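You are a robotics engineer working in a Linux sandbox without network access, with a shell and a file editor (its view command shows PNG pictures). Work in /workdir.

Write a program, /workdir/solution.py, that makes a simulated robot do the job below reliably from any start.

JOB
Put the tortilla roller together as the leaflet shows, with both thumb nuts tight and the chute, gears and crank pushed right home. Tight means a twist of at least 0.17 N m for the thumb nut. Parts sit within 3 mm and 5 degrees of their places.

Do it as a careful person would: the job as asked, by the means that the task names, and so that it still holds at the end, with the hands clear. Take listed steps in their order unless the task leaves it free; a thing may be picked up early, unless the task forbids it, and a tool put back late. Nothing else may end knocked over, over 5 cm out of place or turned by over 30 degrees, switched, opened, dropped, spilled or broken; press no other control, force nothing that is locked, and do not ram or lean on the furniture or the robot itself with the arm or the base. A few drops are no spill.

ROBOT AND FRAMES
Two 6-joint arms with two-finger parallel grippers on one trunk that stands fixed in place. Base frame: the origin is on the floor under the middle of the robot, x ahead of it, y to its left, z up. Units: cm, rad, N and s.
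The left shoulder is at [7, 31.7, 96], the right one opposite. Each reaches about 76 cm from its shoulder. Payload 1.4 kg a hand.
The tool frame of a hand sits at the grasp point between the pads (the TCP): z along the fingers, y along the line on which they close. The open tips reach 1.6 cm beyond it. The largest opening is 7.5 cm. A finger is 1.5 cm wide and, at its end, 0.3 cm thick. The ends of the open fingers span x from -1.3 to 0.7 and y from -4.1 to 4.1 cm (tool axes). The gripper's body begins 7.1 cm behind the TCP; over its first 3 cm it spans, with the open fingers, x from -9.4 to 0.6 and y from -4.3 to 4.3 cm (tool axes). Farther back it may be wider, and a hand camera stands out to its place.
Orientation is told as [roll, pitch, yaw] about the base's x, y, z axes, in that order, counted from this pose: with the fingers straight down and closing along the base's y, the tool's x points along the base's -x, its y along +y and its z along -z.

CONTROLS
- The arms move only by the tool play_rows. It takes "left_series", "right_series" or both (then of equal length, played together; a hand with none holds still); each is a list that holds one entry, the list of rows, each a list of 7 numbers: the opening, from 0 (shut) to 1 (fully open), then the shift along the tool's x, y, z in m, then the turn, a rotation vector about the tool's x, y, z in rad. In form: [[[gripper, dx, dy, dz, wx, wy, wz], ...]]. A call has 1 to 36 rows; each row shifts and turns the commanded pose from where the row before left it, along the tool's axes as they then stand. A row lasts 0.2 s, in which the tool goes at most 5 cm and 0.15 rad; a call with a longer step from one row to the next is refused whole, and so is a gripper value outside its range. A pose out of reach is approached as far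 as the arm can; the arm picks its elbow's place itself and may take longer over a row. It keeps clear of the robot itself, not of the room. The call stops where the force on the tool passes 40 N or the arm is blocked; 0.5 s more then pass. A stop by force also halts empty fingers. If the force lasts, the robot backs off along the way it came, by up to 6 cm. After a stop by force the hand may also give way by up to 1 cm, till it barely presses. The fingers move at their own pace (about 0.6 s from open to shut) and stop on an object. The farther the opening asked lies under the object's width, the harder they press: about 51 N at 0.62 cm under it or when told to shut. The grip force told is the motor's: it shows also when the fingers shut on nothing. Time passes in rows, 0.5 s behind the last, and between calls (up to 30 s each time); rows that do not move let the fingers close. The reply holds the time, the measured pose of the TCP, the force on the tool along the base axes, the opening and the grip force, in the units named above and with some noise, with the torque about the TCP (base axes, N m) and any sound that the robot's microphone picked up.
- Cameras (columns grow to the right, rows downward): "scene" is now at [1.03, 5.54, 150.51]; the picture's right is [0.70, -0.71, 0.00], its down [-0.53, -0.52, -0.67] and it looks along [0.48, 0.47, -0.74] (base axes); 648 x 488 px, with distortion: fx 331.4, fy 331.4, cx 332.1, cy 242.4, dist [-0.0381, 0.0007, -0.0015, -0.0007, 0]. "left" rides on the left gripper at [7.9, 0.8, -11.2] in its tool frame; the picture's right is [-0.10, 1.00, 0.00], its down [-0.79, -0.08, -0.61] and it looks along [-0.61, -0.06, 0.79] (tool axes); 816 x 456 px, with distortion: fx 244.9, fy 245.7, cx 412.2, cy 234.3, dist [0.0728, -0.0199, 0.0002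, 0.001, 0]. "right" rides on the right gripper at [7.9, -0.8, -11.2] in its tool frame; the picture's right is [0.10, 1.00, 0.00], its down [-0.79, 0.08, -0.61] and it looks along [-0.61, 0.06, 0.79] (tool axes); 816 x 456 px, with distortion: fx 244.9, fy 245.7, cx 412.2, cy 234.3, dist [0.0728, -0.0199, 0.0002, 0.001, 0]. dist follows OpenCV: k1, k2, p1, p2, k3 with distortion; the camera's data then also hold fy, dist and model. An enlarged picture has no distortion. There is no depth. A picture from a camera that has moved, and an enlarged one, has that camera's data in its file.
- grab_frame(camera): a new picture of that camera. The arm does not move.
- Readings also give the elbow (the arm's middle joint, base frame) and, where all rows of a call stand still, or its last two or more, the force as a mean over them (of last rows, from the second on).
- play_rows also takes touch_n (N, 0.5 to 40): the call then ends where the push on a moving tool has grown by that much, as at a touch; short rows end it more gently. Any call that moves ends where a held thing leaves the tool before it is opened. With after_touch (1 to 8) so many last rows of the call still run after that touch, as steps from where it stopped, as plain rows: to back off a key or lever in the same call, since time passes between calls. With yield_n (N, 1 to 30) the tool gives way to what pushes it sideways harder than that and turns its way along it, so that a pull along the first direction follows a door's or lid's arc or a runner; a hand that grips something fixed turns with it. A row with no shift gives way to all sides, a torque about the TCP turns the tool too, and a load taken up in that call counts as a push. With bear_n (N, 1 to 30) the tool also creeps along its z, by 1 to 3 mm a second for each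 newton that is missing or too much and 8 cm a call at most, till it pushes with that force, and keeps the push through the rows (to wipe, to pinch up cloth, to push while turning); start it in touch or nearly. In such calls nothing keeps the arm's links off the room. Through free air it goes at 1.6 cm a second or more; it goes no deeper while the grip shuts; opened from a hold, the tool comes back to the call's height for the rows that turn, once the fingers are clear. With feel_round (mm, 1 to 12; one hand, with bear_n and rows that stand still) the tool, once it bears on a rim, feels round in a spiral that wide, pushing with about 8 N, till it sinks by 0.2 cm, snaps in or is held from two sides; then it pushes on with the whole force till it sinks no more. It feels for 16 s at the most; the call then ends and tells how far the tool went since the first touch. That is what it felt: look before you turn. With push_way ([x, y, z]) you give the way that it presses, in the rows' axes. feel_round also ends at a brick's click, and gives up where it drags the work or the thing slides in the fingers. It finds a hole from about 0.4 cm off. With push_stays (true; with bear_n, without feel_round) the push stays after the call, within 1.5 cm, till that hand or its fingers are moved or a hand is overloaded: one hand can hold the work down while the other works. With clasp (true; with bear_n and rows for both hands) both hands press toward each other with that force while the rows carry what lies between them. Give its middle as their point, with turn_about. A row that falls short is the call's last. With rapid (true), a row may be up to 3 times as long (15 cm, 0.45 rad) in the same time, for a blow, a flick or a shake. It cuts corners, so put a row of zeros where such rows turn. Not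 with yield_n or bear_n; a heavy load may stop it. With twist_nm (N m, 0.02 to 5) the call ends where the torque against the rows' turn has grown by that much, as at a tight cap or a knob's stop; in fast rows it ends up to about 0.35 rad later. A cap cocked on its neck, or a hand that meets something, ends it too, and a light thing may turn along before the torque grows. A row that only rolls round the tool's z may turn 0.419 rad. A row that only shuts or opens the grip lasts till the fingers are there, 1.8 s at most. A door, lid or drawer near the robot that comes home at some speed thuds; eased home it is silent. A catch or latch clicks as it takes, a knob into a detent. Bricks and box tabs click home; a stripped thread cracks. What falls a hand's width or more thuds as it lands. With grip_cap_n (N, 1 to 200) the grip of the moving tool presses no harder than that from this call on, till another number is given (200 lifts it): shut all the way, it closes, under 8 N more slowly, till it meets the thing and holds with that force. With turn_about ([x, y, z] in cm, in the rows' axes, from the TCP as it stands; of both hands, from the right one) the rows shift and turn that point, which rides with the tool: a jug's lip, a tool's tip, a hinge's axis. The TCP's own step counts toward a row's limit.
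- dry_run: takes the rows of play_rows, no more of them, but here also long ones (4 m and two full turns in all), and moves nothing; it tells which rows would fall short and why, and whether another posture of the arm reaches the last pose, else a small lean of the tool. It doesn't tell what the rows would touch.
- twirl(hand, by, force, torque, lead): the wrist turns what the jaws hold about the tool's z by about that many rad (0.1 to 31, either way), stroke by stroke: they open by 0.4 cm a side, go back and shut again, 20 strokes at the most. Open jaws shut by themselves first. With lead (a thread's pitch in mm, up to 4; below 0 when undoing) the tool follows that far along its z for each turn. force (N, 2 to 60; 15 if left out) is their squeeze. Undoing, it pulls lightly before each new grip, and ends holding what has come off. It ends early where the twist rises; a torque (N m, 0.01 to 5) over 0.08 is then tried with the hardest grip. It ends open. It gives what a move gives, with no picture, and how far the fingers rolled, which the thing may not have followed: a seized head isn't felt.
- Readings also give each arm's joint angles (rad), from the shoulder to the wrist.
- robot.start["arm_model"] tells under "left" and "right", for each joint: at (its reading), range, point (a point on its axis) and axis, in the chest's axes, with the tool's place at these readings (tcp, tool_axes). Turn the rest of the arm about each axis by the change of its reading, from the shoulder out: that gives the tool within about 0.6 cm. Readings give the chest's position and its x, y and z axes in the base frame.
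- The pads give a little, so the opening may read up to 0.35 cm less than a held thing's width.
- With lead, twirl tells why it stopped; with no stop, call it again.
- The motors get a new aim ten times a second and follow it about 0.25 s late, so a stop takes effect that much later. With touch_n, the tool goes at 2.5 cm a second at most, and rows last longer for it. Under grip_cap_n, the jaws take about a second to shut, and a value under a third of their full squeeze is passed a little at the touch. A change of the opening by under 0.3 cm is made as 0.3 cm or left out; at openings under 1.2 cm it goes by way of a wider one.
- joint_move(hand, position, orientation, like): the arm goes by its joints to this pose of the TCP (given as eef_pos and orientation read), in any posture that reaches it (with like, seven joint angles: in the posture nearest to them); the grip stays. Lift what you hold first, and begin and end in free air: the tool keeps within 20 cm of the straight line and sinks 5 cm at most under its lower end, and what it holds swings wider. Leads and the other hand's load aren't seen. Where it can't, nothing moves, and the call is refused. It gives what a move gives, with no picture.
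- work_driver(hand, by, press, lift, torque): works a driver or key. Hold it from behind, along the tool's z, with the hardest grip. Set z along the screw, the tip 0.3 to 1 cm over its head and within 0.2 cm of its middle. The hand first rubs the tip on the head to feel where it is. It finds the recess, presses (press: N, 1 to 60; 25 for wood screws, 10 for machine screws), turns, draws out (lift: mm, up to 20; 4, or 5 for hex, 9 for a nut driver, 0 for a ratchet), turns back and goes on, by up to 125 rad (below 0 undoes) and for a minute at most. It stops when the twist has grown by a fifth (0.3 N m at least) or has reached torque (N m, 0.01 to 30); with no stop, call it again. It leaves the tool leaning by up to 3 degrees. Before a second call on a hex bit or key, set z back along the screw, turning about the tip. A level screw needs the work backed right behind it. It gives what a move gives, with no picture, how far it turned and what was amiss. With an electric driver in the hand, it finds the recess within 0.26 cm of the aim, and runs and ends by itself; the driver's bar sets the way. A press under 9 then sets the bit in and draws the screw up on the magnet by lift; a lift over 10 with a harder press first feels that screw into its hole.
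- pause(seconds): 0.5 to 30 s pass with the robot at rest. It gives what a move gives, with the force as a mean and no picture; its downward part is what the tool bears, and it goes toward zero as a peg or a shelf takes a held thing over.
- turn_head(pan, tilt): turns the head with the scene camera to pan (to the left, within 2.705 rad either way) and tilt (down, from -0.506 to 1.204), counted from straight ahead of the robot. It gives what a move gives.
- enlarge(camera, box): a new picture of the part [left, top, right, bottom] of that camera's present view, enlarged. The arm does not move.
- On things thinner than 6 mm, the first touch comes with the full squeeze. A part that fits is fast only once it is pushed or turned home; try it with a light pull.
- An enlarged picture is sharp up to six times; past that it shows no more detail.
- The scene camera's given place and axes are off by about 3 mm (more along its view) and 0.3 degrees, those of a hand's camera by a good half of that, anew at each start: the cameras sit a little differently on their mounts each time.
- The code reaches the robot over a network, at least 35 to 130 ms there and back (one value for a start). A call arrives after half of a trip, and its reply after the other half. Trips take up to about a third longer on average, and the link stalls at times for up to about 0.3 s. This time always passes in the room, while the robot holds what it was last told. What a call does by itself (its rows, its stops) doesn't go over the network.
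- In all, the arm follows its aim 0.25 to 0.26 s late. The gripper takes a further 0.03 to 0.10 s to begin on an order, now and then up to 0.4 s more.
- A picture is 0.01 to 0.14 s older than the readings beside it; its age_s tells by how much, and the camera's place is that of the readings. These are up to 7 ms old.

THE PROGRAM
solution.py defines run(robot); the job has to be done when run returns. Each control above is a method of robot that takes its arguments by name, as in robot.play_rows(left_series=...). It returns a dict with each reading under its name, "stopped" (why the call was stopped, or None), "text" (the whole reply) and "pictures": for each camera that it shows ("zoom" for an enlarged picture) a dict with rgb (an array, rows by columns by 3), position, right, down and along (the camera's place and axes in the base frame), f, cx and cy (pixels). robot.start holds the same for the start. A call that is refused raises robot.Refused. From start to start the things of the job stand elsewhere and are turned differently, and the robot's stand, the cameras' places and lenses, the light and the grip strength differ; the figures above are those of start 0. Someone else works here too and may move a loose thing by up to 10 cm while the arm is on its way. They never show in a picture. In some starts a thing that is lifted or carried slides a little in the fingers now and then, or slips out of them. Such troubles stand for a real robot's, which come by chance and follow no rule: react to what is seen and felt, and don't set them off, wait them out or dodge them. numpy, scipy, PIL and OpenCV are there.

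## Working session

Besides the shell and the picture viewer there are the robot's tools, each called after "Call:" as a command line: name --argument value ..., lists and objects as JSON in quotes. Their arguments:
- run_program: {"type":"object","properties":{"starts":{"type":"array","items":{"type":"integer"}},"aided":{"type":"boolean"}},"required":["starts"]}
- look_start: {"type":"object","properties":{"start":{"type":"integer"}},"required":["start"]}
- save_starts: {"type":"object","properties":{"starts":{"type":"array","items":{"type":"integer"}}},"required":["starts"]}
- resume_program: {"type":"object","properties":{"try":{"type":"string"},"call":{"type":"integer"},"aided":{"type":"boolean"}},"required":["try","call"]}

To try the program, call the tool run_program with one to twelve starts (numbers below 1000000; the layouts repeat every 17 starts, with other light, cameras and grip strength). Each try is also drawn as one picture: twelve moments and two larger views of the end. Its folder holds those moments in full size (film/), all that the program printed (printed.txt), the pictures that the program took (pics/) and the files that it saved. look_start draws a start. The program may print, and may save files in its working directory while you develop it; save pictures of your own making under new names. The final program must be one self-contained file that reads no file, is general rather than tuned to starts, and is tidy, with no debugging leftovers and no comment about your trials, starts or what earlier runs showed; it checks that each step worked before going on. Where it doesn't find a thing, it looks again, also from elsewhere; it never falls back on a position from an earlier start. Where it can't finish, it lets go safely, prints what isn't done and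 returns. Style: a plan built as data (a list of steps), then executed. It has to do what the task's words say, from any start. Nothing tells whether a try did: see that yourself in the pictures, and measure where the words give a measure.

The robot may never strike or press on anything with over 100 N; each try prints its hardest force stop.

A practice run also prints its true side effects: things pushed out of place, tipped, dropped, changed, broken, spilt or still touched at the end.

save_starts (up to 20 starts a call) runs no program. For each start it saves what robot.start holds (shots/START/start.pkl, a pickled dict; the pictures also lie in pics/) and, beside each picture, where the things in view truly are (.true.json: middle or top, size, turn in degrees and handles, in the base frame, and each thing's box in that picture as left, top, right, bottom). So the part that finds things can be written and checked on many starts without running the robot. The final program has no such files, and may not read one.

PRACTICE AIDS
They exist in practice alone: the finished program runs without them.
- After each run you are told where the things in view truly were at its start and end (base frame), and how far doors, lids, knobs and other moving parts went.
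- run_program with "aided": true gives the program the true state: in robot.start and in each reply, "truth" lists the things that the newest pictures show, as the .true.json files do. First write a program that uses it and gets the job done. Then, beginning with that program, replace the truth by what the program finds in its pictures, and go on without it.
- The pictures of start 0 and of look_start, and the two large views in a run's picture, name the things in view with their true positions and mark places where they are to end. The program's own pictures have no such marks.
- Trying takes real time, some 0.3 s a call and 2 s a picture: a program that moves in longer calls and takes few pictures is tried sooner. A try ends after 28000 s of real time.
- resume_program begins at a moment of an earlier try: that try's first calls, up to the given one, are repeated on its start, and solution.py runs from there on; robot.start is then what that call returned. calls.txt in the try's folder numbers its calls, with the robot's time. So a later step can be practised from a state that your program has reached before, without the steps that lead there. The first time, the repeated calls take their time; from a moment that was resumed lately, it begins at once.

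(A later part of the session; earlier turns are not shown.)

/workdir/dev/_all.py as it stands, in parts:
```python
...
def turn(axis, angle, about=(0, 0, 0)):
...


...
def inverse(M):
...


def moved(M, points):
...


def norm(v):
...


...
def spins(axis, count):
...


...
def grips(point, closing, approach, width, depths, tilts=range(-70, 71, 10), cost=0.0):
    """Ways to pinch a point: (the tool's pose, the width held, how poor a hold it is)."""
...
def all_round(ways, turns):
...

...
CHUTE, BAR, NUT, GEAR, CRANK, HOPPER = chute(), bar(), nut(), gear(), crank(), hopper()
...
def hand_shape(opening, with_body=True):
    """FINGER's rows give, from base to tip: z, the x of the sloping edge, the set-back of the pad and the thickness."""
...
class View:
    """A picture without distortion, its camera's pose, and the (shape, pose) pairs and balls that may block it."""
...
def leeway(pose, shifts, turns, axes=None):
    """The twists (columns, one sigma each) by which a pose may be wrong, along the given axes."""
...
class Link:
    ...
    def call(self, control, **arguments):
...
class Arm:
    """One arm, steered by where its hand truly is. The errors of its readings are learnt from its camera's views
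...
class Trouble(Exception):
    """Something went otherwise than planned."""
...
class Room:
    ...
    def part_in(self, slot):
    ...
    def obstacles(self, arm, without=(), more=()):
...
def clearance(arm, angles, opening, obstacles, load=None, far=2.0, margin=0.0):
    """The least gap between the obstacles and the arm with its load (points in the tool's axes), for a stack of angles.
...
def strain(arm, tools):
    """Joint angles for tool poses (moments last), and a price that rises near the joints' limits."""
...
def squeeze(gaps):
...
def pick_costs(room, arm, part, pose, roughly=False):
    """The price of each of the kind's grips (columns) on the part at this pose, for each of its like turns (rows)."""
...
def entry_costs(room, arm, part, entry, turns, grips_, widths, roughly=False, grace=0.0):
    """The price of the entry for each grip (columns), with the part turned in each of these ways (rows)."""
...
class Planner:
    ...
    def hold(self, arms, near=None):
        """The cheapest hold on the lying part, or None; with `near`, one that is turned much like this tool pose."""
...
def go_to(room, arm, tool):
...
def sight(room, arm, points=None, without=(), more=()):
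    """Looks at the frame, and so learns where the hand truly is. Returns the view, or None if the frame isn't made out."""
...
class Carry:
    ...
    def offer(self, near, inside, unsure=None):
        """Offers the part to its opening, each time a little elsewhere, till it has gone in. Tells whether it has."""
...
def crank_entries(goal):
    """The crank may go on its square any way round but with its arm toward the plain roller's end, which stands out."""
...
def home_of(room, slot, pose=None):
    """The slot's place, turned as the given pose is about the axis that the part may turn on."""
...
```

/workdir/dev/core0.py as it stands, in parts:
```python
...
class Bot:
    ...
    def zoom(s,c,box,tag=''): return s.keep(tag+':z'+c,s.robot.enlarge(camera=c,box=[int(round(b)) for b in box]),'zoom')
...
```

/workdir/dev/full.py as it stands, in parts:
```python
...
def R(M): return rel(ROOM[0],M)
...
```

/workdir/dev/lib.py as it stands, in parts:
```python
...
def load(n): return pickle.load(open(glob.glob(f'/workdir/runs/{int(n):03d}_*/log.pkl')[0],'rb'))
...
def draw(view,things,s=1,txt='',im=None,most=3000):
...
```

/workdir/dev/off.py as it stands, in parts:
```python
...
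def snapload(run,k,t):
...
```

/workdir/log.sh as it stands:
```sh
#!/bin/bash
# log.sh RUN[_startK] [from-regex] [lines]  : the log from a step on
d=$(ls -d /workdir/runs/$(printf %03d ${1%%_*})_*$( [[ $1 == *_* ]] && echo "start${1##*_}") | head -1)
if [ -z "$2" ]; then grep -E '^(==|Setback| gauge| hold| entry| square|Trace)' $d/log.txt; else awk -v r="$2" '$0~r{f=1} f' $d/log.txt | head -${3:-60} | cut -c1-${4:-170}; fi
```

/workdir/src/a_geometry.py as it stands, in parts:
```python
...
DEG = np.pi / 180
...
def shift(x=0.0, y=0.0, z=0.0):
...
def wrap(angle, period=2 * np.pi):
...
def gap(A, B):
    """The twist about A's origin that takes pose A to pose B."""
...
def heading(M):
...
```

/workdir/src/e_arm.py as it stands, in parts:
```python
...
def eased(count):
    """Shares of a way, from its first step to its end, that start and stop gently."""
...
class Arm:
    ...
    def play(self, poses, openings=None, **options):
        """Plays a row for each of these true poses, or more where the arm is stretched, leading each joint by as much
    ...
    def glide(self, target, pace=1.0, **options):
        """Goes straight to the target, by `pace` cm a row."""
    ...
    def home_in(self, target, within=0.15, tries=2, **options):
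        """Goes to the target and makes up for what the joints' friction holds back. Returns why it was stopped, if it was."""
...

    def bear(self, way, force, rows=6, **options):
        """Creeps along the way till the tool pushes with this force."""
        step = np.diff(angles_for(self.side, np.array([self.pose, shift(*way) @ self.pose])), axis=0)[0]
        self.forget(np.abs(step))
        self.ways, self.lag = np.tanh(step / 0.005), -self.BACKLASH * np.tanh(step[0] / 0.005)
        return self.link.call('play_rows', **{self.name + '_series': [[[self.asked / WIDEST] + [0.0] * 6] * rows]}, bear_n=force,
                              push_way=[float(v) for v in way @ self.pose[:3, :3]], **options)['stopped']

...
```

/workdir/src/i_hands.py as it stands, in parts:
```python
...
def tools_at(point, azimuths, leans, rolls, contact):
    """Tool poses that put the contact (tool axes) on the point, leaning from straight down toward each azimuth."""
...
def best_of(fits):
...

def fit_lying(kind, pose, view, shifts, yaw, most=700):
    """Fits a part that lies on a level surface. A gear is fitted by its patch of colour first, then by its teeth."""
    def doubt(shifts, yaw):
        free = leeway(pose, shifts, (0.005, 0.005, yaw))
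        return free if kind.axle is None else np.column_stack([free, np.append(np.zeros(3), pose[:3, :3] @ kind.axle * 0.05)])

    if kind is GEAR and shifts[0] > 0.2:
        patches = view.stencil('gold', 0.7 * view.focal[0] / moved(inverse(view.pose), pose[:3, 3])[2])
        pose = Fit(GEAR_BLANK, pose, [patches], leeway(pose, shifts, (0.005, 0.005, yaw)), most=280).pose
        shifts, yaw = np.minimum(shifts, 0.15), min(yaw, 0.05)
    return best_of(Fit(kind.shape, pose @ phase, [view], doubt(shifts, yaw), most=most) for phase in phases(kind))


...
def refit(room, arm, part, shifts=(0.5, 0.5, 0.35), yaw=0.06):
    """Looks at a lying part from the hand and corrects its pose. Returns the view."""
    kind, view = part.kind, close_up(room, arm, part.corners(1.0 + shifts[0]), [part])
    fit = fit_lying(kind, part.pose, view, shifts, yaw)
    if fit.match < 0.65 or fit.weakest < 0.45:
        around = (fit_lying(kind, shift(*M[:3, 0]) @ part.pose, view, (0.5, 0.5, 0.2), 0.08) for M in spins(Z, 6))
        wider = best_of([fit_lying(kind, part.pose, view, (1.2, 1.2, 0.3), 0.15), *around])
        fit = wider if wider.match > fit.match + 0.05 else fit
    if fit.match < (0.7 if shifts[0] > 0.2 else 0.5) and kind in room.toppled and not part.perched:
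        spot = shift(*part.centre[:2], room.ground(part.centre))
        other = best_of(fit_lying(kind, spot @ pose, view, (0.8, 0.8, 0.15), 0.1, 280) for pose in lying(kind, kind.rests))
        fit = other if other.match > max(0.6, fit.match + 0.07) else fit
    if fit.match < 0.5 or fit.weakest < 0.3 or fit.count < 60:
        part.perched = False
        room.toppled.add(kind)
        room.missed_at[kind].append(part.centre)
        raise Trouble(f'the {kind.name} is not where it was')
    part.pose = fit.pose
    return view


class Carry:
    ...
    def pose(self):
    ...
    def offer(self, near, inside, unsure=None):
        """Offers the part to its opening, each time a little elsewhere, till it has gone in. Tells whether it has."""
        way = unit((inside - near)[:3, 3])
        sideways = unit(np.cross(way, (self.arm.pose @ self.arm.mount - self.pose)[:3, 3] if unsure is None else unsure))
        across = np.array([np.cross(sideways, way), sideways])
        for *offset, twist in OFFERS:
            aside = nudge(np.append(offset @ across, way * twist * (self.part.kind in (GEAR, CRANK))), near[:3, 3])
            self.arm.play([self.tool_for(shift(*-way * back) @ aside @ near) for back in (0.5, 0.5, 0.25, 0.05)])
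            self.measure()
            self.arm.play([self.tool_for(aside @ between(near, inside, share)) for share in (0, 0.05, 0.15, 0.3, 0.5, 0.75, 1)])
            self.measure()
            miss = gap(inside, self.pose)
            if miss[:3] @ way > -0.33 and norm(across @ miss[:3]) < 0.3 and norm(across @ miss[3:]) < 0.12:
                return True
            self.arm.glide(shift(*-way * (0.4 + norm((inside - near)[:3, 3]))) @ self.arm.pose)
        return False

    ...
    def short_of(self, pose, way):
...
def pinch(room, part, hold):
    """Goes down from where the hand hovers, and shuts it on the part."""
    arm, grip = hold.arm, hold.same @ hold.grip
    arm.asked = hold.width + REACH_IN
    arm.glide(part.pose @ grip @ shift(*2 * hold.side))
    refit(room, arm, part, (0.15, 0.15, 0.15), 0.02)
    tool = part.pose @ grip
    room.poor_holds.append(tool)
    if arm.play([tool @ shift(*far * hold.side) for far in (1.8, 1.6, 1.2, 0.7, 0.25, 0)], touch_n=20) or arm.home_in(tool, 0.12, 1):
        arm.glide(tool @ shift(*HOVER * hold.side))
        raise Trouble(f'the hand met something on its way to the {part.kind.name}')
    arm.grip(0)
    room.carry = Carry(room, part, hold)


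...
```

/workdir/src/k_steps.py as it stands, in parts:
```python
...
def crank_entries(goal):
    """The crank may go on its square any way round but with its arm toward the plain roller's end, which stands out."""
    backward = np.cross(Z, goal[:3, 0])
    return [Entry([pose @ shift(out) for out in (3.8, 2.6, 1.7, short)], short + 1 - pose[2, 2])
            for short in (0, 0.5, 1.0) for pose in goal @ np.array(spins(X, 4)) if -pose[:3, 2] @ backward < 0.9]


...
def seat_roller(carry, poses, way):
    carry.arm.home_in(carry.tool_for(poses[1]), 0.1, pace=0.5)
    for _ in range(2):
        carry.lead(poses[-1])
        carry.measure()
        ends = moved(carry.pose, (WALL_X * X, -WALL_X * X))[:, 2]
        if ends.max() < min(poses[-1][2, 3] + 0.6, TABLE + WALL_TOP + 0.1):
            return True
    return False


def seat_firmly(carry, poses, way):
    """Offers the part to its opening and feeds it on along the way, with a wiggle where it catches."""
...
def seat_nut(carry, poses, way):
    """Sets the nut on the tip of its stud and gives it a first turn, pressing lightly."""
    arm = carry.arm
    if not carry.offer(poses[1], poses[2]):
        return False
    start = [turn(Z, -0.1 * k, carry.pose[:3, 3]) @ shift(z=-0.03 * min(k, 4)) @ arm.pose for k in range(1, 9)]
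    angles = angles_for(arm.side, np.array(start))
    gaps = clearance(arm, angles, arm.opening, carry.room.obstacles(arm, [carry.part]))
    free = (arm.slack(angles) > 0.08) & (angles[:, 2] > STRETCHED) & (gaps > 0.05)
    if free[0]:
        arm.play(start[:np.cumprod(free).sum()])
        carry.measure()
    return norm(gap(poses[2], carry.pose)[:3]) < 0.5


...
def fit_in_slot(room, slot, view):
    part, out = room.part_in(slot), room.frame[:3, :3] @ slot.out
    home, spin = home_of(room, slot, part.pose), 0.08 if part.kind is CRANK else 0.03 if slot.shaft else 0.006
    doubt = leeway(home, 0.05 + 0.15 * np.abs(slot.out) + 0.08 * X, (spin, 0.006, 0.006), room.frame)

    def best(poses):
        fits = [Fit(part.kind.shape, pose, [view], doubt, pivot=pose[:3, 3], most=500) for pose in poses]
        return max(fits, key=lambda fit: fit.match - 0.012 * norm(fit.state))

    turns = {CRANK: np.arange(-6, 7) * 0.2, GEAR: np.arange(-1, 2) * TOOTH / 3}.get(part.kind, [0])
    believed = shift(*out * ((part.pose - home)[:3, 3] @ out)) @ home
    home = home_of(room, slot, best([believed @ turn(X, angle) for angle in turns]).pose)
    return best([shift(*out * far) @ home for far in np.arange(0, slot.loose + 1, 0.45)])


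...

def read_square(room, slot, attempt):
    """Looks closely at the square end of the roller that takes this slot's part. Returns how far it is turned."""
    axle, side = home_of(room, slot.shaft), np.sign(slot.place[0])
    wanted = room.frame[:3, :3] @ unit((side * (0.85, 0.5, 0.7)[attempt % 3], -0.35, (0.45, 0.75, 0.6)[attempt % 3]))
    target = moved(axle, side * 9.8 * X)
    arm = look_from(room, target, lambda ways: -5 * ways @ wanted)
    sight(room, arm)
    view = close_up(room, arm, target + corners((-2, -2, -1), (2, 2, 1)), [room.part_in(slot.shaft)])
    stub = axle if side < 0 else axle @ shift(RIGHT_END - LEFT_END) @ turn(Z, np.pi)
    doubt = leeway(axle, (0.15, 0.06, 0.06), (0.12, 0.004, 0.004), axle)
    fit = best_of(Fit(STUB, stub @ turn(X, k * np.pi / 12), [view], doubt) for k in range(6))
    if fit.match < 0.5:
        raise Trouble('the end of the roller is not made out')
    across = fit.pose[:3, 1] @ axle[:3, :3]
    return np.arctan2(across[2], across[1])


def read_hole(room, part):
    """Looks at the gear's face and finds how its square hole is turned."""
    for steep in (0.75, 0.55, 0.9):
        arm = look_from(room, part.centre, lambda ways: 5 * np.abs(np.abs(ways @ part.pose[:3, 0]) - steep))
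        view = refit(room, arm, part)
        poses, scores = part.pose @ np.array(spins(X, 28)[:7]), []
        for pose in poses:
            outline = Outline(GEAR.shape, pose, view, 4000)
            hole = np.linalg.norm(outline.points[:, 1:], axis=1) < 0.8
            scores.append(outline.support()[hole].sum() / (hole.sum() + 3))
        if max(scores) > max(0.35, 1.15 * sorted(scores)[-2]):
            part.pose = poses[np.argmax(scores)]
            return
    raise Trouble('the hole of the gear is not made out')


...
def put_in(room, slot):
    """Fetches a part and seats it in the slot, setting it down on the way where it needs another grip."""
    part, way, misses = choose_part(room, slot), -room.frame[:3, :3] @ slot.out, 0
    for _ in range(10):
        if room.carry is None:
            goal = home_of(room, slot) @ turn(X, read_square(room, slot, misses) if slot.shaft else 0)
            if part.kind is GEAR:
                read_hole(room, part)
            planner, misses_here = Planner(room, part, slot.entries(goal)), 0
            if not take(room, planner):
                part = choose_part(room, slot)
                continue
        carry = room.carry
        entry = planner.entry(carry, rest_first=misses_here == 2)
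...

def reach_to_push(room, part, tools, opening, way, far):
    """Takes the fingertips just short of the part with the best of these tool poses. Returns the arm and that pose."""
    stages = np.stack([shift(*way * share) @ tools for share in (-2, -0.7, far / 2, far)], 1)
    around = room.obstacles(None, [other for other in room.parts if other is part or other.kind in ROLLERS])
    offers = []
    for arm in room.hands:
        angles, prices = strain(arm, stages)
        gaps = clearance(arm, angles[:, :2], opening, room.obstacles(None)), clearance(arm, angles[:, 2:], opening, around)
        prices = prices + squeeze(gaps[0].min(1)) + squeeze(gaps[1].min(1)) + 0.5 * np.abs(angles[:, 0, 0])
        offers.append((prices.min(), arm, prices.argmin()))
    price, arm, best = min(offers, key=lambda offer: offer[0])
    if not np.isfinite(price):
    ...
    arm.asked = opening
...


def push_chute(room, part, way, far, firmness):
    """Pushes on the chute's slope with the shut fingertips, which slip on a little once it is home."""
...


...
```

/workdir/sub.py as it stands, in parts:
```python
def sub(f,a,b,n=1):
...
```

```bash
cd /workdir; cat sub.py; python - <<'E'
from sub import sub
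sub('src/i_hands.py','''def fit_lying(kind, pose, view, shifts, yaw, most=700):
    """Fits a part that lies on a level surface. A gear is fitted by its patch of colour first, then by its teeth."""
    def doubt(shifts, yaw):
        free = leeway(pose, shifts, (0.005, 0.005, yaw))''','''def fit_lying(kind, pose, view, shifts, yaw, most=700, tilt=0.005):
    """Fits a part that lies on something. A gear is fitted by its patch of colour first, then by its teeth."""
    def doubt(shifts, yaw):
        free = leeway(pose, shifts, (tilt, tilt, yaw))''')
sub('src/i_hands.py','''leeway(pose, shifts, (0.005, 0.005, yaw)), most=280).pose''','''leeway(pose, shifts, (tilt, tilt, yaw)), most=280).pose''')
sub('src/i_hands.py','''    if fit.match < 0.5 or fit.weakest < 0.3 or fit.count < 60:
        part.perched = False''','''    if fit.match < 0.6:
        leaning = best_of(fit_lying(kind, turn(M[:3, 0], 0.17, part.centre) @ part.pose, view, (0.6, 0.6, 0.3), 0.08, tilt=0.06) for M in spins(Z, 8))
        fit = leaning if leaning.match > max(0.55, fit.match + 0.12) else fit
    if fit.match < 0.5 or fit.weakest < 0.3 or fit.count < 60:
        part.perched = False''')
E
cat dev/lib.py; cd dev; cat > x23.py <<'E'
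from off import *
import json
room=snapload(49,22,1325.5); arm=room.hands[0]
def pic(run,k,n):
    d=json.load(open(f'/workdir/runs/{run:03d}_start{k}/pics/{n:03d}_zoom.json')); d['rgb']=cv2.imread(f'/workdir/runs/{run:03d}_start{k}/pics/{n:03d}_zoom.png')[:,:,::-1]; return d
fs=sorted(glob.glob('/workdir/runs/049_start22/pics/*zoom.json'))
eye=moved(arm.reading,arm.eye)
c=[(round(norm(np.array(json.load(open(f))['position'])-eye),2),f[-13:]) for f in fs[-60:]]
print(sorted(c)[:5])
n=int(sorted(c)[0][1][:3])
part=[p for p in room.parts if p.kind is GEAR and p.slot is None][0]
Arm.look=lambda self,pts,least=.17: View(pic(49,22,n),self.pose@self.mount,[(hand_shape(self.opening),self.pose)])
os.chdir('/tmp')
print(R(part.pose))
v=refit(room,arm,part); print(R(part.pose),part.pose[:3,0])
cv2.imwrite('/workdir/pics/v.png',draw(v,[(GEAR.shape,part.pose)]))
E
python x23.py | tail -32
```

```text
def sub(f,a,b,n=1):
    f=f if f.startswith('/') else '/workdir/'+f
    s=open(f).read(); assert s.count(a)>=1,(f,a); open(f,'w').write(s.replace(a,b) if n==0 else s.replace(a,b,n))
import glob,sys,os
_src=''.join(open(f).read() for f in sorted(glob.glob('/workdir/src/[a-z]_*.py')))
exec(compile(_src,'/workdir/dev/_all.py','exec'))
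open('/workdir/dev/_all.py','w').write(_src)
import pickle,time
sys.path.insert(0,'/workdir')
from tile import tile
def load(n): return pickle.load(open(glob.glob(f'/workdir/runs/{int(n):03d}_*/log.pkl')[0],'rb'))
np.set_printoptions(precision=3,suppress=True,linewidth=170)
def draw(view,things,s=1,txt='',im=None,most=3000):
    if im is None:
        im=(255*(view.rgb[:,:,::-1]/255.)**0.8).astype(np.uint8)
        im=cv2.resize(im,None,fx=s,fy=s,interpolation=cv2.INTER_CUBIC)
    for sh,P in things:
        o=Outline(sh,P,view,most)
        if len(o.points)==0: continue
        o.search(3); _,sure=o.pull(np.zeros(len(o.points)),0.8)
        for p,u in zip(o.pixels,sure):
            cv2.circle(im,tuple(np.round(((p+.5)*s-.5)*8).astype(int)),4,(255,0,0) if u>.5 else (0,0,255),-1,cv2.LINE_AA,3)
    cv2.putText(im,txt,(5,18),0,.55,(255,0,255),2)
    return im
def show(ims,cols=2,w=None,name='v'): tile(ims,f'/workdir/pics/{name}.png',cols,w)
def ortho(view,P,origin,u,v,ur,vr,s=50):
    us=np.arange(ur[0],ur[1],1/s); vs=np.arange(vr[1],vr[0],-1/s)
    pts=np.array(origin)+us[None,:,None]*np.array(u)+vs[:,None,None]*np.array(v)
    im=cv2.remap(view.rgb[:,:,::-1],np.float32(view.project(moved(P,pts))),None,cv2.INTER_CUBIC)
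    im=np.clip((im.astype(float)-20)*1.25,0,255).astype(np.uint8)
    for a in range(int(np.ceil(ur[0])),int(ur[1])+1):
        cv2.putText(im,str(a),(int((a-ur[0])*s)-5,12),0,.4,(255,0,255),1)
        for b in range(int(np.ceil(vr[0])),int(vr[1])+1): cv2.circle(im,(int((a-ur[0])*s),int((vr[1]-b)*s)),2,(0,0,255),-1)
    for b in range(int(np.ceil(vr[0])),int(vr[1])+1): cv2.putText(im,str(b),(2,int((vr[1]-b)*s)+4),0,.4,(255,0,255),1)
    return im
   fit#18 gear m=0.34 w=0.31 n=434 d=[ 0.03 -0.14 -0.06] [-0.2 -0.1  0.3] 0.1s
   fit#19 gear m=0.34 w=0.32 n=419 d=[ 0.04 -0.17 -0.17] [-0.3  0.2 -0.5] 0.1s
   fit#20 gear m=0.34 w=0.29 n=437 d=[-0.04 -0.15 -0.17] [-0.1 -0.5 -7.4] 0.1s
   fit#21 gear m=0.34 w=0.32 n=422 d=[-0.05  0.02  0.16] [-0.4 -0.4 -7. ] 0.1s
   fit#22 gear m=0.34 w=0.30 n=420 d=[ 0.03 -0.11 -0.06] [-0.1 -0.2  0.7] 0.1s
   fit#23 gear m=0.36 w=0.33 n=420 d=[ 0.08 -0.23 -0.26] [-0.1  0.2 -5.3] 0.1s
   fit#24 gear m=0.34 w=0.31 n=432 d=[-0.03 -0.07  0.07] [ 0.  -0.2 -5.9] 0.1s
   fit#25 gear m=0.81 w=0.79 n=430 d=[ 0.09 -0.14 -0.12] [-0.4 -2.7  4. ] 0.1s
   fit#26 gear m=0.82 w=0.80 n=432 d=[ 0.08 -0.14 -0.12] [ 0.4 -2.7 -0.2] 0.1s
   fit#27 gear m=0.78 w=0.77 n=430 d=[ 0.08 -0.14 -0.12] [ 1.2 -2.7 -4.4] 0.1s
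   fit#28 gear m=0.82 w=0.80 n=435 d=[ 0.09 -0.16 -0.14] [-0.1 -3.5  1.6] 0.1s
   fit#29 gear m=0.82 w=0.80 n=435 d=[ 0.09 -0.16 -0.14] [ 0.7 -3.5 -2.6] 0.1s
   fit#30 gear m=0.79 w=0.77 n=432 d=[ 0.09 -0.16 -0.14] [ 1.5 -3.6 -6.7] 0.1s
   fit#31 gear m=0.79 w=0.77 n=431 d=[ 0.07 -0.17 -0.14] [  2.2 -10.6  -0.3] 0.1s
   fit#32 gear m=0.78 w=0.76 n=432 d=[ 0.07 -0.17 -0.14] [  2.8 -10.6  -4.5] 0.1s
   fit#33 gear m=0.35 w=0.34 n=428 d=[ 0.08 -0.16 -0.13] [-3.1 -0.6  7.5] 0.1s
   fit#34 gear m=0.81 w=0.79 n=427 d=[ 0.05 -0.11 -0.08] [ 1.8 -3.6 -1.4] 0.1s
   fit#35 gear m=0.82 w=0.80 n=432 d=[ 0.05 -0.11 -0.08] [ 2.6 -3.6 -5.6] 0.1s
   fit#36 gear m=0.82 w=0.80 n=431 d=[ 0.05 -0.11 -0.08] [ 0.9 -3.5  2.8] 0.1s
   fit#37 gear m=0.82 w=0.80 n=432 d=[ 0.07 -0.13 -0.1 ] [ 0.8 -3.1  1. ] 0.1s
   fit#38 gear m=0.81 w=0.79 n=432 d=[ 0.07 -0.13 -0.1 ] [ 1.7 -3.1 -3.2] 0.1s
   fit#39 gear m=0.78 w=0.77 n=429 d=[ 0.07 -0.13 -0.1 ] [ 2.4 -3.1 -7.4] 0.1s
   fit#40 gear m=0.82 w=0.79 n=431 d=[ 0.09 -0.15 -0.12] [-0.1 -2.4  3.5] 0.1s
   fit#41 gear m=0.82 w=0.80 n=434 d=[ 0.09 -0.15 -0.12] [ 0.7 -2.4 -0.7] 0.1s
   fit#42 gear m=0.79 w=0.77 n=430 d=[ 0.09 -0.15 -0.12] [ 1.6 -2.4 -4.9] 0.1s
   fit#43 gear m=0.79 w=0.77 n=432 d=[ 0.08 -0.13 -0.11] [ 0.8 -2.4 -3.3] 0.1s
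   fit#44 gear m=0.79 w=0.77 n=432 d=[ 0.08 -0.13 -0.11] [ 1.8 -2.4 -7.4] 0.1s
   fit#45 gear m=0.79 w=0.77 n=432 d=[ 0.08 -0.13 -0.11] [-0.  -2.4  0.9] 0.1s
   fit#46 gear m=0.81 w=0.79 n=427 d=[ 0.09 -0.15 -0.13] [-0.2 -2.5  2.6] 0.1s
   fit#47 gear m=0.81 w=0.79 n=430 d=[ 0.09 -0.15 -0.13] [ 0.7 -2.5 -1.6] 0.1s
   fit#48 gear m=0.78 w=0.77 n=433 d=[ 0.09 -0.15 -0.12] [ 1.5 -2.6 -5.8] 0.1s
[-26.38  -8.82   2.08] [ 0.2 88.1 20. ] [ 0.223  0.004 -0.975]
```

```bash
cd /workdir/dev; cat > x20.py <<'E'
from off import *
import sys
for k,t in ((17,1218),(18,828),(20,812),(21,857),(23,1025),(26,985),(27,1022)):
  room=snapload(49,k,t)
  part=[p for p in room.parts if p.kind is CRANK][0]
  P={arm:pick_costs(room,arm,part,part.pose)[0] for arm in room.hands}
  line=[]
  for sq in range(-45,45,10):
    goal=home_of(room,RIGHT_SQUARE)@turn(X,sq*DEG)
    out=[]
    for arm in room.hands:
        for e in crank_entries(goal):
            t=entry_costs(room,arm,part,e,CRANK.alike,CRANK.grips,CRANK.widths)[0]+P[arm]
            for g in range(4):
                c=t[g*72:g*72+72].min()
                if np.isfinite(c): out.append((c,g,f'{arm.name[0]}{g}s{(inverse(room.frame)@e.poses[-1])[0,3]-8.62:.1f}={c:.1f}'.replace('-0.0','0')))
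    out.sort(); hub=[o for o in out if o[1]==2]
    line.append(f'{sq}:'+(out[0][2] if out else '')+('/'+hub[0][2] if hub and hub[0] is not out[0] else ''))
  print(k,*line)
E
python x20.py
```

```text
17 -45:l2s0.0=5.0 -35:l2s0.0=5.1 -25:l2s0.0=5.3 -15:l1s1.0=5.3/l2s0.0=5.4 -5:l2s0.0=5.7 5: 15: 25: 35:l2s0.0=4.8
18 -45:r2s0.0=5.2 -35:r2s0.0=5.3 -25:r2s0.0=5.5 -15:r1s1.0=5.1/r2s0.0=5.6 -5:r1s1.0=5.7 5: 15: 25: 35:r2s0.0=5.0
20 -45:r2s0=5.4 -35:r2s0=5.4 -25:r2s0=5.4 -15:r1s1.0=5.1/r2s0=5.9 -5:r1s1.0=6.2 5: 15: 25: 35:r2s0=5.3
21 -45:r2s0.0=5.3 -35:r2s0.0=5.4 -25:r1s1.0=5.6/r2s0.0=5.6 -15:r1s1.0=5.1/r2s0.0=5.5 -5:r1s1.0=5.7 5: 15: 25: 35:r2s0.0=5.1
23 -45:r3s0.0=6.1/r2s0.0=6.9 -35:r3s0.0=6.0/r2s0.0=6.8 -25:r1s1.0=5.6/r2s0.0=6.7 -15:r1s1.0=5.1/r2s0.0=6.9 -5:r1s1.0=5.9 5: 15: 25: 35:r3s0.0=6.1/r2s0.0=7.0
26 -45:r2s0.0=5.1 -35:r2s0.0=5.2 -25:r2s0.0=5.4 -15:r1s1.0=5.1/r2s0.0=5.6 -5:r1s1.0=5.7 5: 15: 25: 35:r2s0.0=5.0
27 -45:r3s0=6.3 -35:r3s0=6.3/r2s0=7.0 -25:r1s1.0=5.6/r2s0=5.8 -15:r1s1.0=5.1/r2s0=5.5 -5:r1s1.0=5.7 5: 15: 25: 35:r3s0=6.3
```

```bash
cd /workdir; grep -n "def wrap" -A3 src/a_geometry.py; python - <<'E'
from sub import sub
sub('src/i_hands.py','''    if arm.play([tool @ shift(*far * hold.side) for far in (1.8, 1.6, 1.2, 0.7, 0.25, 0)], touch_n=20) or arm.home_in(tool, 0.12, 1):
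''','''    touched = arm.play([tool @ shift(*far * hold.side) for far in (1.8, 1.6, 1.2, 0.7, 0.25, 0)], touch_n=20)
    if arm.home_in(tool, 0.12, 1) or touched and norm(gap(arm.pose, tool)[:3]) > 0.3:
''')
sub('src/i_hands.py','norm(across @ miss[:3]) < 0.3 and','norm(across @ miss[:3]) < 0.5 and')
sub('src/k_steps.py','carry.pose)[:3]) < 0.5','carry.pose)[:3]) < 0.65')
sub('src/k_steps.py','''            return True
    return False


def seat_nut''','''            return True
    return carry.short_of(poses[-1], way) < 0.55


def seat_nut''')
sub('src/k_steps.py','CRANK: np.arange(-6, 7) * 0.2','CRANK: np.arange(-15, 17) * 0.2')
sub('src/k_steps.py','short + 1 - pose[2, 2])','2 * short + 1 - pose[2, 2])')
sub('src/k_steps.py','''def read_hole(room, part):''','''def roll(room, slot, angle):
    """Turns the roller in this slot by about this angle, drawing the shut fingertips over its top."""
    axle = home_of(room, slot)
    tools = tools_at(moved(axle, (0, angle, 2)), heading(axle) + np.arange(30, 151, 15) * DEG, np.arange(0, 41, 10) * DEG,
                     np.arange(-90, 91, 30) * DEG, FINGER_END * Z)
    arm, _ = reach_to_push(room, room.part_in(slot), tools, 0, -Z, 0)
    arm.bear(-Z, 5, 8)
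    arm.play(arm.line(arm.pose, shift(*-2 * angle * axle[:3, 1]) @ arm.pose, 0.2), bear_n=5, push_way=arm.own_way(-Z))
    arm.glide(shift(z=3) @ arm.pose, 0.6)


def square_for(room, slot, attempt):
    """How far the square that takes this slot's part is turned. For the crank, it is first stood on a corner."""
    angle = read_square(room, slot, attempt)
    for _ in range(3 * (slot.kind is CRANK)):
        off = wrap(-37 * DEG - angle, np.pi / 2)
        if abs(off) > 18 * DEG:
            roll(room, slot.shaft, off)
            angle = read_square(room, slot, attempt)
    return angle


def read_hole(room, part):''')
sub('src/k_steps.py','turn(X, read_square(room, slot, misses) if slot.shaft else 0)','turn(X, square_for(room, slot, misses) if slot.shaft else 0)')
sub('src/e_arm.py','''                              push_way=[float(v) for v in way @ self.pose[:3, :3]], **options)['stopped']''','''                              push_way=self.own_way(way))['stopped']''')
sub('src/e_arm.py','''    def bear(self, way, force, rows=6, **options):''','''    def own_way(self, way):
        """A direction in the tool's axes."""
        return [float(v) for v in way @ self.pose[:3, :3]]

    def bear(self, way, force, rows=6):''')
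E
grep -n "\.bear(" src/*.py; grep '^==' runs/049_start20/log.txt | grep crank | head -1;  grep '^==' runs/049_start21/log.txt | grep crank; grep '^==' runs/049_start22/log.txt | grep 'gear on the forming'; echo '{"setbacks":2,"verb":1,"cap":2600}' > dev/opt.json
```

```text
58:def wrap(angle, period=2 * np.pi):
59-    return (angle + period / 2) % period - period / 2
60-
61-
src/k_steps.py:171:    arm.bear(-Z, 5, 8)
src/k_steps.py:328:    arm.bear(way, 8 + 4 * firmness, 12)
src/k_steps.py:329:    arm.bear(way, 1, 4)
== put the crank on the forming roller (call 467, t=812, real 1188)
== put the crank on the forming roller (call 453, t=847, real 1221)
== put the crank on the forming roller AFTER SETBACK (call 458, t=857, real 1234)
== put the crank on the forming roller AFTER SETBACK (call 528, t=948, real 1366)
== put a gear on the forming roller (call 820, t=1317, real 1971)
== put a gear on the forming roller AFTER SETBACK (call 825, t=1325, real 1991)
== put a gear on the forming roller AFTER SETBACK (call 840, t=1364, real 2047)
```

Call:
resume_program --try "049_start20" --call 467

```text
start 20: the program ran to its end; ended at 946 s after 95 calls; force stops 0; side effects: none; picture: runs/050_start20/film.png
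truly, at the start (base frame, cm): tortilla chute middle [56.3, -21.6, 76.9], turned -89.0 degrees; plain roller middle [52.9, 30.1, 76.8], turned -83.0 degrees; forming roller middle [45.8, 28.7, 76.8], turned -83.0 degrees; bearing bar middle [40.6, 8.6, 75.0], turned -54.0 degrees; bearing bar middle [40.0, -21.2, 75.0], turned -73.0 degrees; roller gear middle [30.3, 35.6, 74.8], turned 23.0 degrees; roller gear middle [39.4, 22.6, 76.8], turned 160.0 degrees; roller crank middle [41.5, -35.9, 75.1], turned -75.0 degrees; dough hopper middle [73.1, -33.2, 77.9], turned 78.0 degrees; thumb nut middle [37.2, 1.0, 74.8], turned -127.0 degrees; thumb nut middle [39.3, -3.6, 74.8], turned 91.0 degrees; drying board middle [45.6, 28.8, 74.7], turned -83.0 degrees
truly, at the end (base frame, cm): tortilla chute middle [53.4, -1.8, 78.1], turned -90.0 degrees; plain roller middle [56.6, -1.7, 83.5], turned -90.0 degrees; forming roller middle [52.4, -2.3, 83.5], turned -90.0 degrees; bearing bar middle [54.5, 5.8, 85.2], turned -87.0 degrees; bearing bar middle [54.5, -9.9, 85.2], turned -88.0 degrees; roller gear middle [52.4, 7.4, 83.4], turned 90.0 degrees; roller gear middle [56.6, 7.5, 83.4], turned 93.0 degrees; roller crank middle [55.5, -14.1, 84.4], turned -90.0 degrees; dough hopper middle [54.6, -2.0, 87.1], turned 90.0 degrees; thumb nut middle [54.5, 5.8, 87.0], turned 179.0 degrees; thumb nut middle [54.5, -9.8, 87.0], turned 137.0 degrees; drying board middle [45.6, 28.8, 74.7], turned -83.0 degrees
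time 811.6 /workdir/runs/049_start20/snap_811.5.pkl
resumed from /workdir/runs/049_start20/snap_811.5.pkl
== end (call 560, t=945, real 948)
undone 0
```

```bash
cd /workdir; ./log.sh 50_20 'put the crank' 80 175 | grep -v 'fit#' | head -50
```

```text
== put the crank on the forming roller (call 467, t=812, real 808)
   call468 right {} p=[49.24, -17.2, 90.57] f=[-1.9, 0.4, 0.1] tq=[-0.01, 0.01, -0.02] o=7.5 g=0.0  
 square 9.0
   call471 right {} p=[49.31, -17.1, 90.6] f=[-0.7, 0.4, -0.7] tq=[-0.02, 0.0, 0.0] o=0.0 g=38.0  
  grip 0.0
   call472 right {} p=[52.68, -2.4, 88.91] f=[3.7, 1.8, 0.6] tq=[0.03, 0.04, 0.05] o=0.0 g=38.2  
   call474 right {} p=[52.75, -2.28, 87.62] f=[2.7, 1.3, -0.1] tq=[-0.01, 0.07, 0.02] o=0.0 g=38.9  
   call475 right {'bear_n': 5} p=[53.49, -2.04, 86.59] f=[-2.0, 0.1, 1.9] tq=[0.02, -0.07, -0.03] o=0.0 g=38.6  
   call476 right {'bear_n': 5} p=[53.54, -1.76, 86.12] f=[5.8, -1.1, 4.8] tq=[0.04, -0.07, -0.01] o=0.0 g=38.0  
   call477 right {} p=[51.51, -2.13, 87.38] f=[0.2, 0.3, -1.2] tq=[0.03, -0.01, -0.01] o=0.0 g=37.7  
   call478 right {} p=[51.52, -14.23, 89.09] f=[0.9, -0.8, 0.2] tq=[0.0, 0.0, -0.01] o=7.5 g=0.0  
 square 24.9
   call481 right {} p=[51.58, -14.19, 89.18] f=[-0.8, 0.5, -0.4] tq=[-0.02, 0.02, -0.01] o=0.0 g=39.6  
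  grip 0.0
   call482 right {} p=[52.41, -2.4, 88.93] f=[-3.8, -2.0, -0.5] tq=[0.01, -0.01, 0.06] o=0.0 g=40.4  
   call484 right {} p=[52.34, -2.26, 87.5] f=[-0.3, 0.1, 2.0] tq=[0.02, 0.04, 0.04] o=0.0 g=40.2  
   call485 right {} p=[52.69, -2.38, 87.5] f=[-2.9, -1.6, 0.4] tq=[-0.03, -0.03, 0.02] o=0.0 g=39.8  
   call486 right {'bear_n': 5} p=[53.32, -2.11, 86.71] f=[1.4, 0.3, 3.9] tq=[0.0, 0.03, -0.01] o=0.0 g=40.0  
   call487 right {'bear_n': 5} p=[53.39, -1.86, 86.46] f=[4.0, -0.4, 3.9] tq=[0.07, -0.03, -0.02] o=0.0 g=40.0  
   call488 right {} p=[51.82, -2.3, 88.05] f=[0.7, 0.2, -1.4] tq=[-0.01, -0.06, 0.0] o=0.0 g=40.1  
   call489 right {} p=[51.47, -14.2, 89.06] f=[3.0, 0.9, 0.3] tq=[-0.03, 0.06, -0.01] o=7.5 g=0.0  
 square 40.6
 hold crank right cost=5.4 w=2.1 p=[ 33.3 -16.6   2.1] z=[ 0.  0. -1.] y=[-0.25  0.97  0.  ]
   call492 right {} p=[38.02, -35.26, 79.82] f=[0.6, 0.1, -0.7] tq=[0.0, 0.0, 0.02] o=5.2 g=0.0  
 hold crank right cost=5.6 w=2.1 p=[ 33.6 -16.8   2.2] z=[ 0.01  0.   -1.  ] y=[-0.26  0.97  0.  ]
   call494 right {} p=[37.93, -35.68, 77.78] f=[0.2, 0.5, 1.0] tq=[0.01, 0.03, 0.01] o=3.4 g=0.0  
   call496 right {'touch_n': 20} p=[37.97, -35.44, 75.87] f=[0.2, -0.3, 1.4] tq=[0.03, 0.01, 0.01] o=3.4 g=0.2  
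   call497 right {} p=[37.96, -35.39, 75.82] f=[0.6, -1.3, 1.4] tq=[0.04, 0.01, 0.0] o=2.0 g=54.3  
  grip 2.0
   call498 right {} p=[37.95, -35.46, 77.33] f=[1.4, 0.1, -2.8] tq=[0.02, -0.01, -0.05] o=2.0 g=54.3  
 entry final=True cost=1.7 p=[10.6 -2.7 10.2] z=[ 0.    0.65 -0.76] y=[-0.01  0.76  0.65]
   call500 right {} p=[51.79, -16.22, 83.88] f=[0.6, -0.7, 0.5] tq=[0.0, 0.07, 0.02] o=2.0 g=53.7  
   call502 right {} p=[51.78, -16.19, 83.88] f=[0.0, 0.2, 0.4] tq=[0.0, 0.03, 0.01] o=2.0 g=54.3  
  grip 2.0
   call504 right {} p=[51.77, -16.19, 83.88] f=[0.2, -0.7, -0.9] tq=[0.01, 0.05, 0.01] o=2.0 g=53.8  
  grip 2.0
  at [12.33 -2.56  9.38] [130.1   0.8  -0.5] True
   call505 right {} p=[52.28, -16.32, 84.05] f=[-4.1, -1.1, 1.0] tq=[0.03, 0.05, -0.03] o=2.0 g=54.1  
  at [12.41 -2.02  9.54] [130.7   0.   -0.2] True
   call507 right {} p=[52.06, -15.15, 84.07] f=[0.9, 0.6, -1.2] tq=[0.0, 0.02, 0.0] o=2.0 g=54.1  
  at [11.28 -2.22  9.52] [130.7   0.2   0.2] True
   call509 right {} p=[52.18, -14.7, 84.02] f=[-5.5, -4.4, 3.8] tq=[0.08, 0.04, 0.1] o=2.0 g=53.8  
  at [11.   -2.02  9.49] [130.6  -1.4   0.8] True
   call511 right {} p=[52.05, -15.62, 83.98] f=[2.0, 1.1, -1.2] tq=[-0.02, 0.04, -0.05] o=2.0 g=54.0  
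   call512 right {} p=[52.0, -14.92, 84.13] f=[-0.8, -0.2, -1.6] tq=[0.02, 0.01, 0.03] o=2.0 g=54.0  
```

```bash
cd /workdir; ./log.sh 50_20 'push the crank' 40 175 | grep -v 'fit#' | head -12; cat > /tmp/t.py <<'E'
E
cd dev; python - <<'E'
from off import *
room=snapload(50,20,812)
arm=room.hands[1]
print(arm.pose)
E
grep -n "push_way" /workdir/dev/*.py | cut -c1-200 | head
```

```text
== push the crank home (call 521, t=889, real 885)
   call522 right {} p=[18.67, -38.67, 102.19] f=[-0.3, -0.3, 0.9] tq=[0.01, -0.02, -0.02] o=1.4 g=0.1  
   call523 right {} p=[51.99, -15.81, 83.82] f=[-2.4, 1.4, 3.0] tq=[-0.06, 0.03, -0.05] o=1.4 g=0.0  
   call525 right {} p=[51.94, -15.8, 83.74] f=[-1.9, 0.0, 1.9] tq=[-0.01, -0.01, -0.03] o=1.4 g=0.0  
   call527 right {} p=[51.94, -15.8, 83.74] f=[-0.7, -0.5, 1.0] tq=[0.01, 0.05, -0.05] o=1.4 g=0.1  
   call528 right {} p=[51.87, -14.91, 83.8] f=[2.1, -0.6, -2.3] tq=[0.0, 0.02, 0.05] o=1.4 g=0.1  
   call529 right {'bear_n': 8} p=[52.77, -13.62, 83.5] f=[-1.3, -5.3, -0.5] tq=[-0.1, 0.02, -0.02] o=1.4 g=0.1  
   call530 right {'bear_n': 1} p=[52.76, -13.76, 83.51] f=[-0.3, -3.0, -0.1] tq=[-0.07, -0.03, -0.09] o=1.43 g=0.6  
   call531 right {} p=[52.09, -15.0, 83.76] f=[1.0, -0.1, -1.0] tq=[-0.02, 0.03, -0.05] o=1.4 g=0.0  
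   call532 right {} p=[19.04, -39.1, 102.32] f=[-1.3, 0.6, -2.8] tq=[-0.01, -0.05, -0.02] o=1.4 g=0.0  
[[ -0.814   0.564   0.138  19.056]
 [  0.556   0.826  -0.095 -38.754]
 [ -0.168  -0.001  -0.986 102.423]
 [  0.      0.      0.      1.   ]]
/workdir/dev/_all.py:976:                              push_way=self.own_way(way))['stopped']
/workdir/dev/_all.py:2195:    arm.play(arm.line(arm.pose, shift(*-2 * angle * axle[:3, 1]) @ arm.pose, 0.2), bear_n=5, push_way=arm.own_way(-Z))
/workdir/dev/run.py:23:        print(f"   call{CALLS[0]} {h} {({k:v for k,v in a.items() if 'series' not in k and k!='push_way'})} p={r[h+'_eef_pos']} f={r[h+'_wrist_force']} tq={r[h+'_wrist_torque']}
/workdir/dev/x10.py:3:    r=a.link.call('play_rows',**{a.name+'_series':[[[a.asked/WIDEST]+[0.]*6]*rows]},bear_n=n,push_way=list(map(float,way@a.pose[:3,:3])),**k); return r
/workdir/dev/x6.py:13:            r=a.link.call('play_rows',**{a.name+'_series':[[[0.]*7]*3]},bear_n=10,feel_round=4,push_way=list(map(float,-a.pose[2,:3]))); print(r['text'][:600]); print(rel(room,c.
/workdir/dev/x7.py:22:    r=a.link.call('play_rows',**{a.name+'_series':[[[0.]*7]*10]},bear_n=4,push_way=down()); print(rel(room,c.pose))
```

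```bash
cd /workdir; cat > dev/t_bear.py <<'E'
arm=room.hands[1]
T=tools_at(np.array([42,-25,95.]),[0],[40*DEG],[0],np.zeros(3))[0]
arm.asked=0
go_to(room,arm,T)
for way in (-Z,Y,-Y,X):
    a=arm.reading
    r=arm.link.call('play_rows',right_series=[[[0.]*7]*6],bear_n=5,push_way=arm.own_way(way))
    print(way,(arm.reading-a)[:3,3].round(2),a[:3,2].round(2),[l for l in r['text'].split('\n') if not l.startswith(('time','left','right_','chest','head'))])
    arm.glide(T)
E
echo '{"setbacks":2,"verb":0,"cap":2600,"test":"t_bear.py"}' > dev/opt.json
```

```text
(no output)
```

Call:
resume_program --try "049_start20" --call 467

```text
start 20: the program ran to its end; ended at 828 s after 12 calls; force stops 0; side effects: none; picture: runs/051_start20/film.png
truly, at the start (base frame, cm): tortilla chute middle [56.3, -21.6, 76.9], turned -89.0 degrees; plain roller middle [52.9, 30.1, 76.8], turned -83.0 degrees; forming roller middle [45.8, 28.7, 76.8], turned -83.0 degrees; bearing bar middle [40.6, 8.6, 75.0], turned -54.0 degrees; bearing bar middle [40.0, -21.2, 75.0], turned -73.0 degrees; roller gear middle [30.3, 35.6, 74.8], turned 23.0 degrees; roller gear middle [39.4, 22.6, 76.8], turned 160.0 degrees; roller crank middle [41.5, -35.9, 75.1], turned -75.0 degrees; dough hopper middle [73.1, -33.2, 77.9], turned 78.0 degrees; thumb nut middle [37.2, 1.0, 74.8], turned -127.0 degrees; thumb nut middle [39.3, -3.6, 74.8], turned 91.0 degrees; drying board middle [45.6, 28.8, 74.7], turned -83.0 degrees
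truly, at the end (base frame, cm): tortilla chute middle [53.4, -1.8, 78.1], turned -90.0 degrees; plain roller middle [56.6, -1.7, 83.5], turned -90.0 degrees; forming roller middle [52.4, -2.3, 83.5], turned -90.0 degrees; bearing bar middle [54.5, 5.8, 85.2], turned -87.0 degrees; bearing bar middle [54.5, -9.9, 85.2], turned -88.0 degrees; roller gear middle [52.4, 7.4, 83.4], turned 91.0 degrees; roller gear middle [56.6, 7.5, 83.4], turned 93.0 degrees; roller crank middle [41.5, -35.9, 75.1], turned -75.0 degrees; dough hopper middle [73.1, -33.2, 77.9], turned 78.0 degrees; thumb nut middle [54.5, 5.8, 87.0], turned 179.0 degrees; thumb nut middle [54.5, -9.8, 87.0], turned 137.0 degrees; drying board middle [45.6, 28.8, 74.7], turned -83.0 degrees
time 811.6 /workdir/runs/050_start20/snap_811.6.pkl
resumed from /workdir/runs/050_start20/snap_811.6.pkl
== end (call 476, t=825, real 7)
undone 3
```

```bash
cd /workdir; cut -c1-400 runs/051_start20/log.txt | head
```

```text
[-0. -0. -1.] [-0.01  0.09 -1.83] [ 0.65 -0.   -0.76] ["right joints allow a turn about the tool's z of: [1.92, -2.269]"]
[0. 1. 0.] [-0.03  1.77  0.08] [ 0.64 -0.   -0.77] ["right joints allow a turn about the tool's z of: [1.92, -2.269]"]
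[-0. -1. -0.] [-0.06 -1.86 -0.02] [ 0.64 -0.   -0.77] ["right joints allow a turn about the tool's z of: [1.92, -2.269]"]
[1. 0. 0.] [ 1.75 -0.1  -0.02] [ 0.64  0.   -0.77] ["right joints allow a turn about the tool's z of: [1.92, -2.269]"]
== end (call 476, t=825, real 7)
{'play_rows': 9, 'n_play_rows': 10, 'grab_frame': 1, 'n_grab_frame': 1, 'enlarge': 1, 'n_enlarge': 1} cpu 1
```

```bash
cd /workdir; python - <<'E'
from sub import sub
s=open('src/k_steps.py').read()
a=s.index('def roll(room'); b=s.index('def read_hole')
s=s[:a]+'''def reach_for(room, part, stages, opening):
    """Of these rows of tool poses, which touch the part from the third on, takes the best up to its second pose.
    Returns the arm and that row's number."""
    around = room.obstacles(None, [other for other in room.parts if other is part or other.kind in ROLLERS])
    offers = []
    for arm in room.hands:
        angles, prices = strain(arm, stages)
        gaps = clearance(arm, angles[:, :2], opening, room.obstacles(None)), clearance(arm, angles[:, 2:], opening, around)
        prices = prices + squeeze(gaps[0].min(1)) + squeeze(gaps[1].min(1)) + 0.5 * np.abs(angles[:, 0, 0])
        offers.append((prices.min(), arm, prices.argmin()))
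    price, arm, best = min(offers, key=lambda offer: offer[0])
    if not np.isfinite(price):
        raise Trouble(f'no hand can get at the {part.kind.name}')
    arm.grip(opening)
    go_to(room, arm, stages[best, 0])
    sight(room, arm)
    arm.home_in(stages[best, 1])
    return arm, best


def turn_roller(room, slot, start, by):
    """Pinches the square at the roller's right end and turns it on by this angle, or back by the rest of a quarter turn."""
    pinches = [way[0] for way in all_round(grips((10.3, 0, 0), Y, -Z, 0.85, (0.45,), range(-60, 61, 15)), spins(X, 4))]
    tools = np.array([[home_of(room, slot) @ turn(X, start + share * angle) @ grip for share in (0, 0, 0, *eased(8), 1)]
                      for grip in pinches for angle in (by, by - np.pi / 2)])
    tools[:, [0, 1, -1]] @= np.array([shift(z=z) for z in (-3, -1.2, -3)])
    arm, best = reach_for(room, room.part_in(slot), tools, 2.2)
    arm.home_in(tools[best, 2])
    arm.grip(0)
    arm.play(tools[best, 3:-1])
    arm.grip(2.2)
    arm.glide(tools[best, -1], 0.6)


def square_for(room, slot, attempt):
    """How far the square that takes this slot's part is turned. For the crank, it is first stood on a corner."""
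    angle = read_square(room, slot, attempt)
    for _ in range(2 * (slot.kind is CRANK)):
        if abs(wrap(angle - CORNER_UP, np.pi / 2)) > 18 * DEG:
            turn_roller(room, slot.shaft, angle, (CORNER_UP - angle) % (np.pi / 2))
            angle = read_square(room, slot, attempt)
    return angle


'''+s[b:]
a=s.index('def reach_to_push'); b=s.index('def push_chute')
s=s[:a]+'''def reach_to_push(room, part, tools, opening, way, far):
    """Takes the fingertips just short of the part with the best of these tool poses. Returns the arm and that pose."""
    arm, best = reach_for(room, part, np.stack([shift(*way * share) @ tools for share in (-2, -0.7, far / 2, far)], 1), opening)
    return arm, tools[best]


'''+s[b:]
open('src/k_steps.py','w').write(s)
sub('src/k_steps.py','''tools[:, [0, 1, -1]] @= np''','''tools[:, [0, 1, -1]] = tools[:, [0, 1, -1]] @ np''')
sub('src/k_steps.py','''def read_square(room''','''CORNER_UP = 52 * DEG


def read_square(room''')
sub('src/e_arm.py','''    def own_way(self, way):
        """A direction in the tool's axes."""
        return [float(v) for v in way @ self.pose[:3, :3]]

''','')
sub('src/e_arm.py','push_way=self.own_way(way))',"push_way=[float(v) for v in way @ self.pose[:3, :3]])")
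E
echo '{"setbacks":2,"verb":1,"cap":2600}' > dev/opt.json
cd dev; cat > x24.py <<'E'
from off import *
class Stop(Exception): pass
def go(room,arm,T): 
    A=inverse(room.frame)@T; raise Stop(f'{arm.name[0]} z{A[:3,2].round(1)}')
lib.go_to=go; Arm.grip=lambda *a,**k:0
for k,t in ((17,1218),(18,828),(20,812),(23,1025)):
  room=snapload(49,k,t); out=[]
  for sq in (-19,-10,0,10,20,33):
    try: turn_roller(room,FRONT,sq*DEG,(CORNER_UP-sq*DEG)%(np.pi/2))
    except (Stop,Trouble) as e: out.append(f'{sq}:{e}')
  print(k,*out)
E
python x24.py
```

```text
17 -19:l z[-0.   0.9 -0.3] -10:l z[-0.   1.  -0.2] 0:l z[ 0.  0. -1.] 10:l z[-0.   0.2 -1. ] 20:l z[-0.   0.3 -0.9] 33:l z[-0.   0.5 -0.8]
18 -19:r z[-0.7  0.7 -0.2] -10:l z[-0.   1.  -0.2] 0:r z[-0.7  0.  -0.7] 10:r z[-0.7  0.1 -0.7] 20:r z[-0.7  0.2 -0.7] 33:r z[-0.7  0.4 -0.6]
20 -19:r z[-0.9  0.5 -0.2] -10:r z[-0.9 -0.1 -0.5] 0:r z[-0.9 -0.  -0.5] 10:r z[-0.9  0.1 -0.5] 20:r z[-0.9  0.2 -0.5] 33:r z[-0.9  0.3 -0.4]
23 -19:r z[-0.9  0.5 -0.2] -10:r z[-0.9 -0.1 -0.5] 0:r z[-0.9 -0.  -0.5] 10:r z[-0.9  0.1 -0.5] 20:r z[-0.9  0.2 -0.5] 33:r z[-0.9  0.3 -0.4]
```

Call:
resume_program --try "049_start20" --call 467

```text
start 20: the program ran to its end; ended at 965 s after 109 calls; force stops 0; side effects: none; picture: runs/052_start20/film.png
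truly, at the start (base frame, cm): tortilla chute middle [56.3, -21.6, 76.9], turned -89.0 degrees; plain roller middle [52.9, 30.1, 76.8], turned -83.0 degrees; forming roller middle [45.8, 28.7, 76.8], turned -83.0 degrees; bearing bar middle [40.6, 8.6, 75.0], turned -54.0 degrees; bearing bar middle [40.0, -21.2, 75.0], turned -73.0 degrees; roller gear middle [30.3, 35.6, 74.8], turned 23.0 degrees; roller gear middle [39.4, 22.6, 76.8], turned 160.0 degrees; roller crank middle [41.5, -35.9, 75.1], turned -75.0 degrees; dough hopper middle [73.1, -33.2, 77.9], turned 78.0 degrees; thumb nut middle [37.2, 1.0, 74.8], turned -127.0 degrees; thumb nut middle [39.3, -3.6, 74.8], turned 91.0 degrees; drying board middle [45.6, 28.8, 74.7], turned -83.0 degrees
truly, at the end (base frame, cm): tortilla chute middle [53.4, -1.8, 78.1], turned -90.0 degrees; plain roller middle [56.6, -1.7, 83.5], turned -90.0 degrees; forming roller middle [52.4, -2.3, 83.5], turned -90.0 degrees; bearing bar middle [54.5, 5.8, 85.2], turned -87.0 degrees; bearing bar middle [54.5, -9.9, 85.2], turned -88.0 degrees; roller gear middle [52.4, 7.4, 83.4], turned 90.0 degrees; roller gear middle [56.6, 7.5, 83.4], turned 93.0 degrees; roller crank middle [55.5, -14.1, 84.4], turned -90.0 degrees; dough hopper middle [54.5, -2.2, 87.1], turned 90.0 degrees; thumb nut middle [54.5, 5.8, 87.0], turned 179.0 degrees; thumb nut middle [54.5, -9.8, 87.0], turned 137.0 degrees; drying board middle [45.6, 28.8, 74.7], turned -83.0 degrees
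time 811.6 /workdir/runs/050_start20/snap_811.6.pkl
resumed from /workdir/runs/050_start20/snap_811.6.pkl
Setback at "put the crank on the forming roller": the hand met something on its way to the crank.
== end (call 574, t=964, real 177)
undone 0
```

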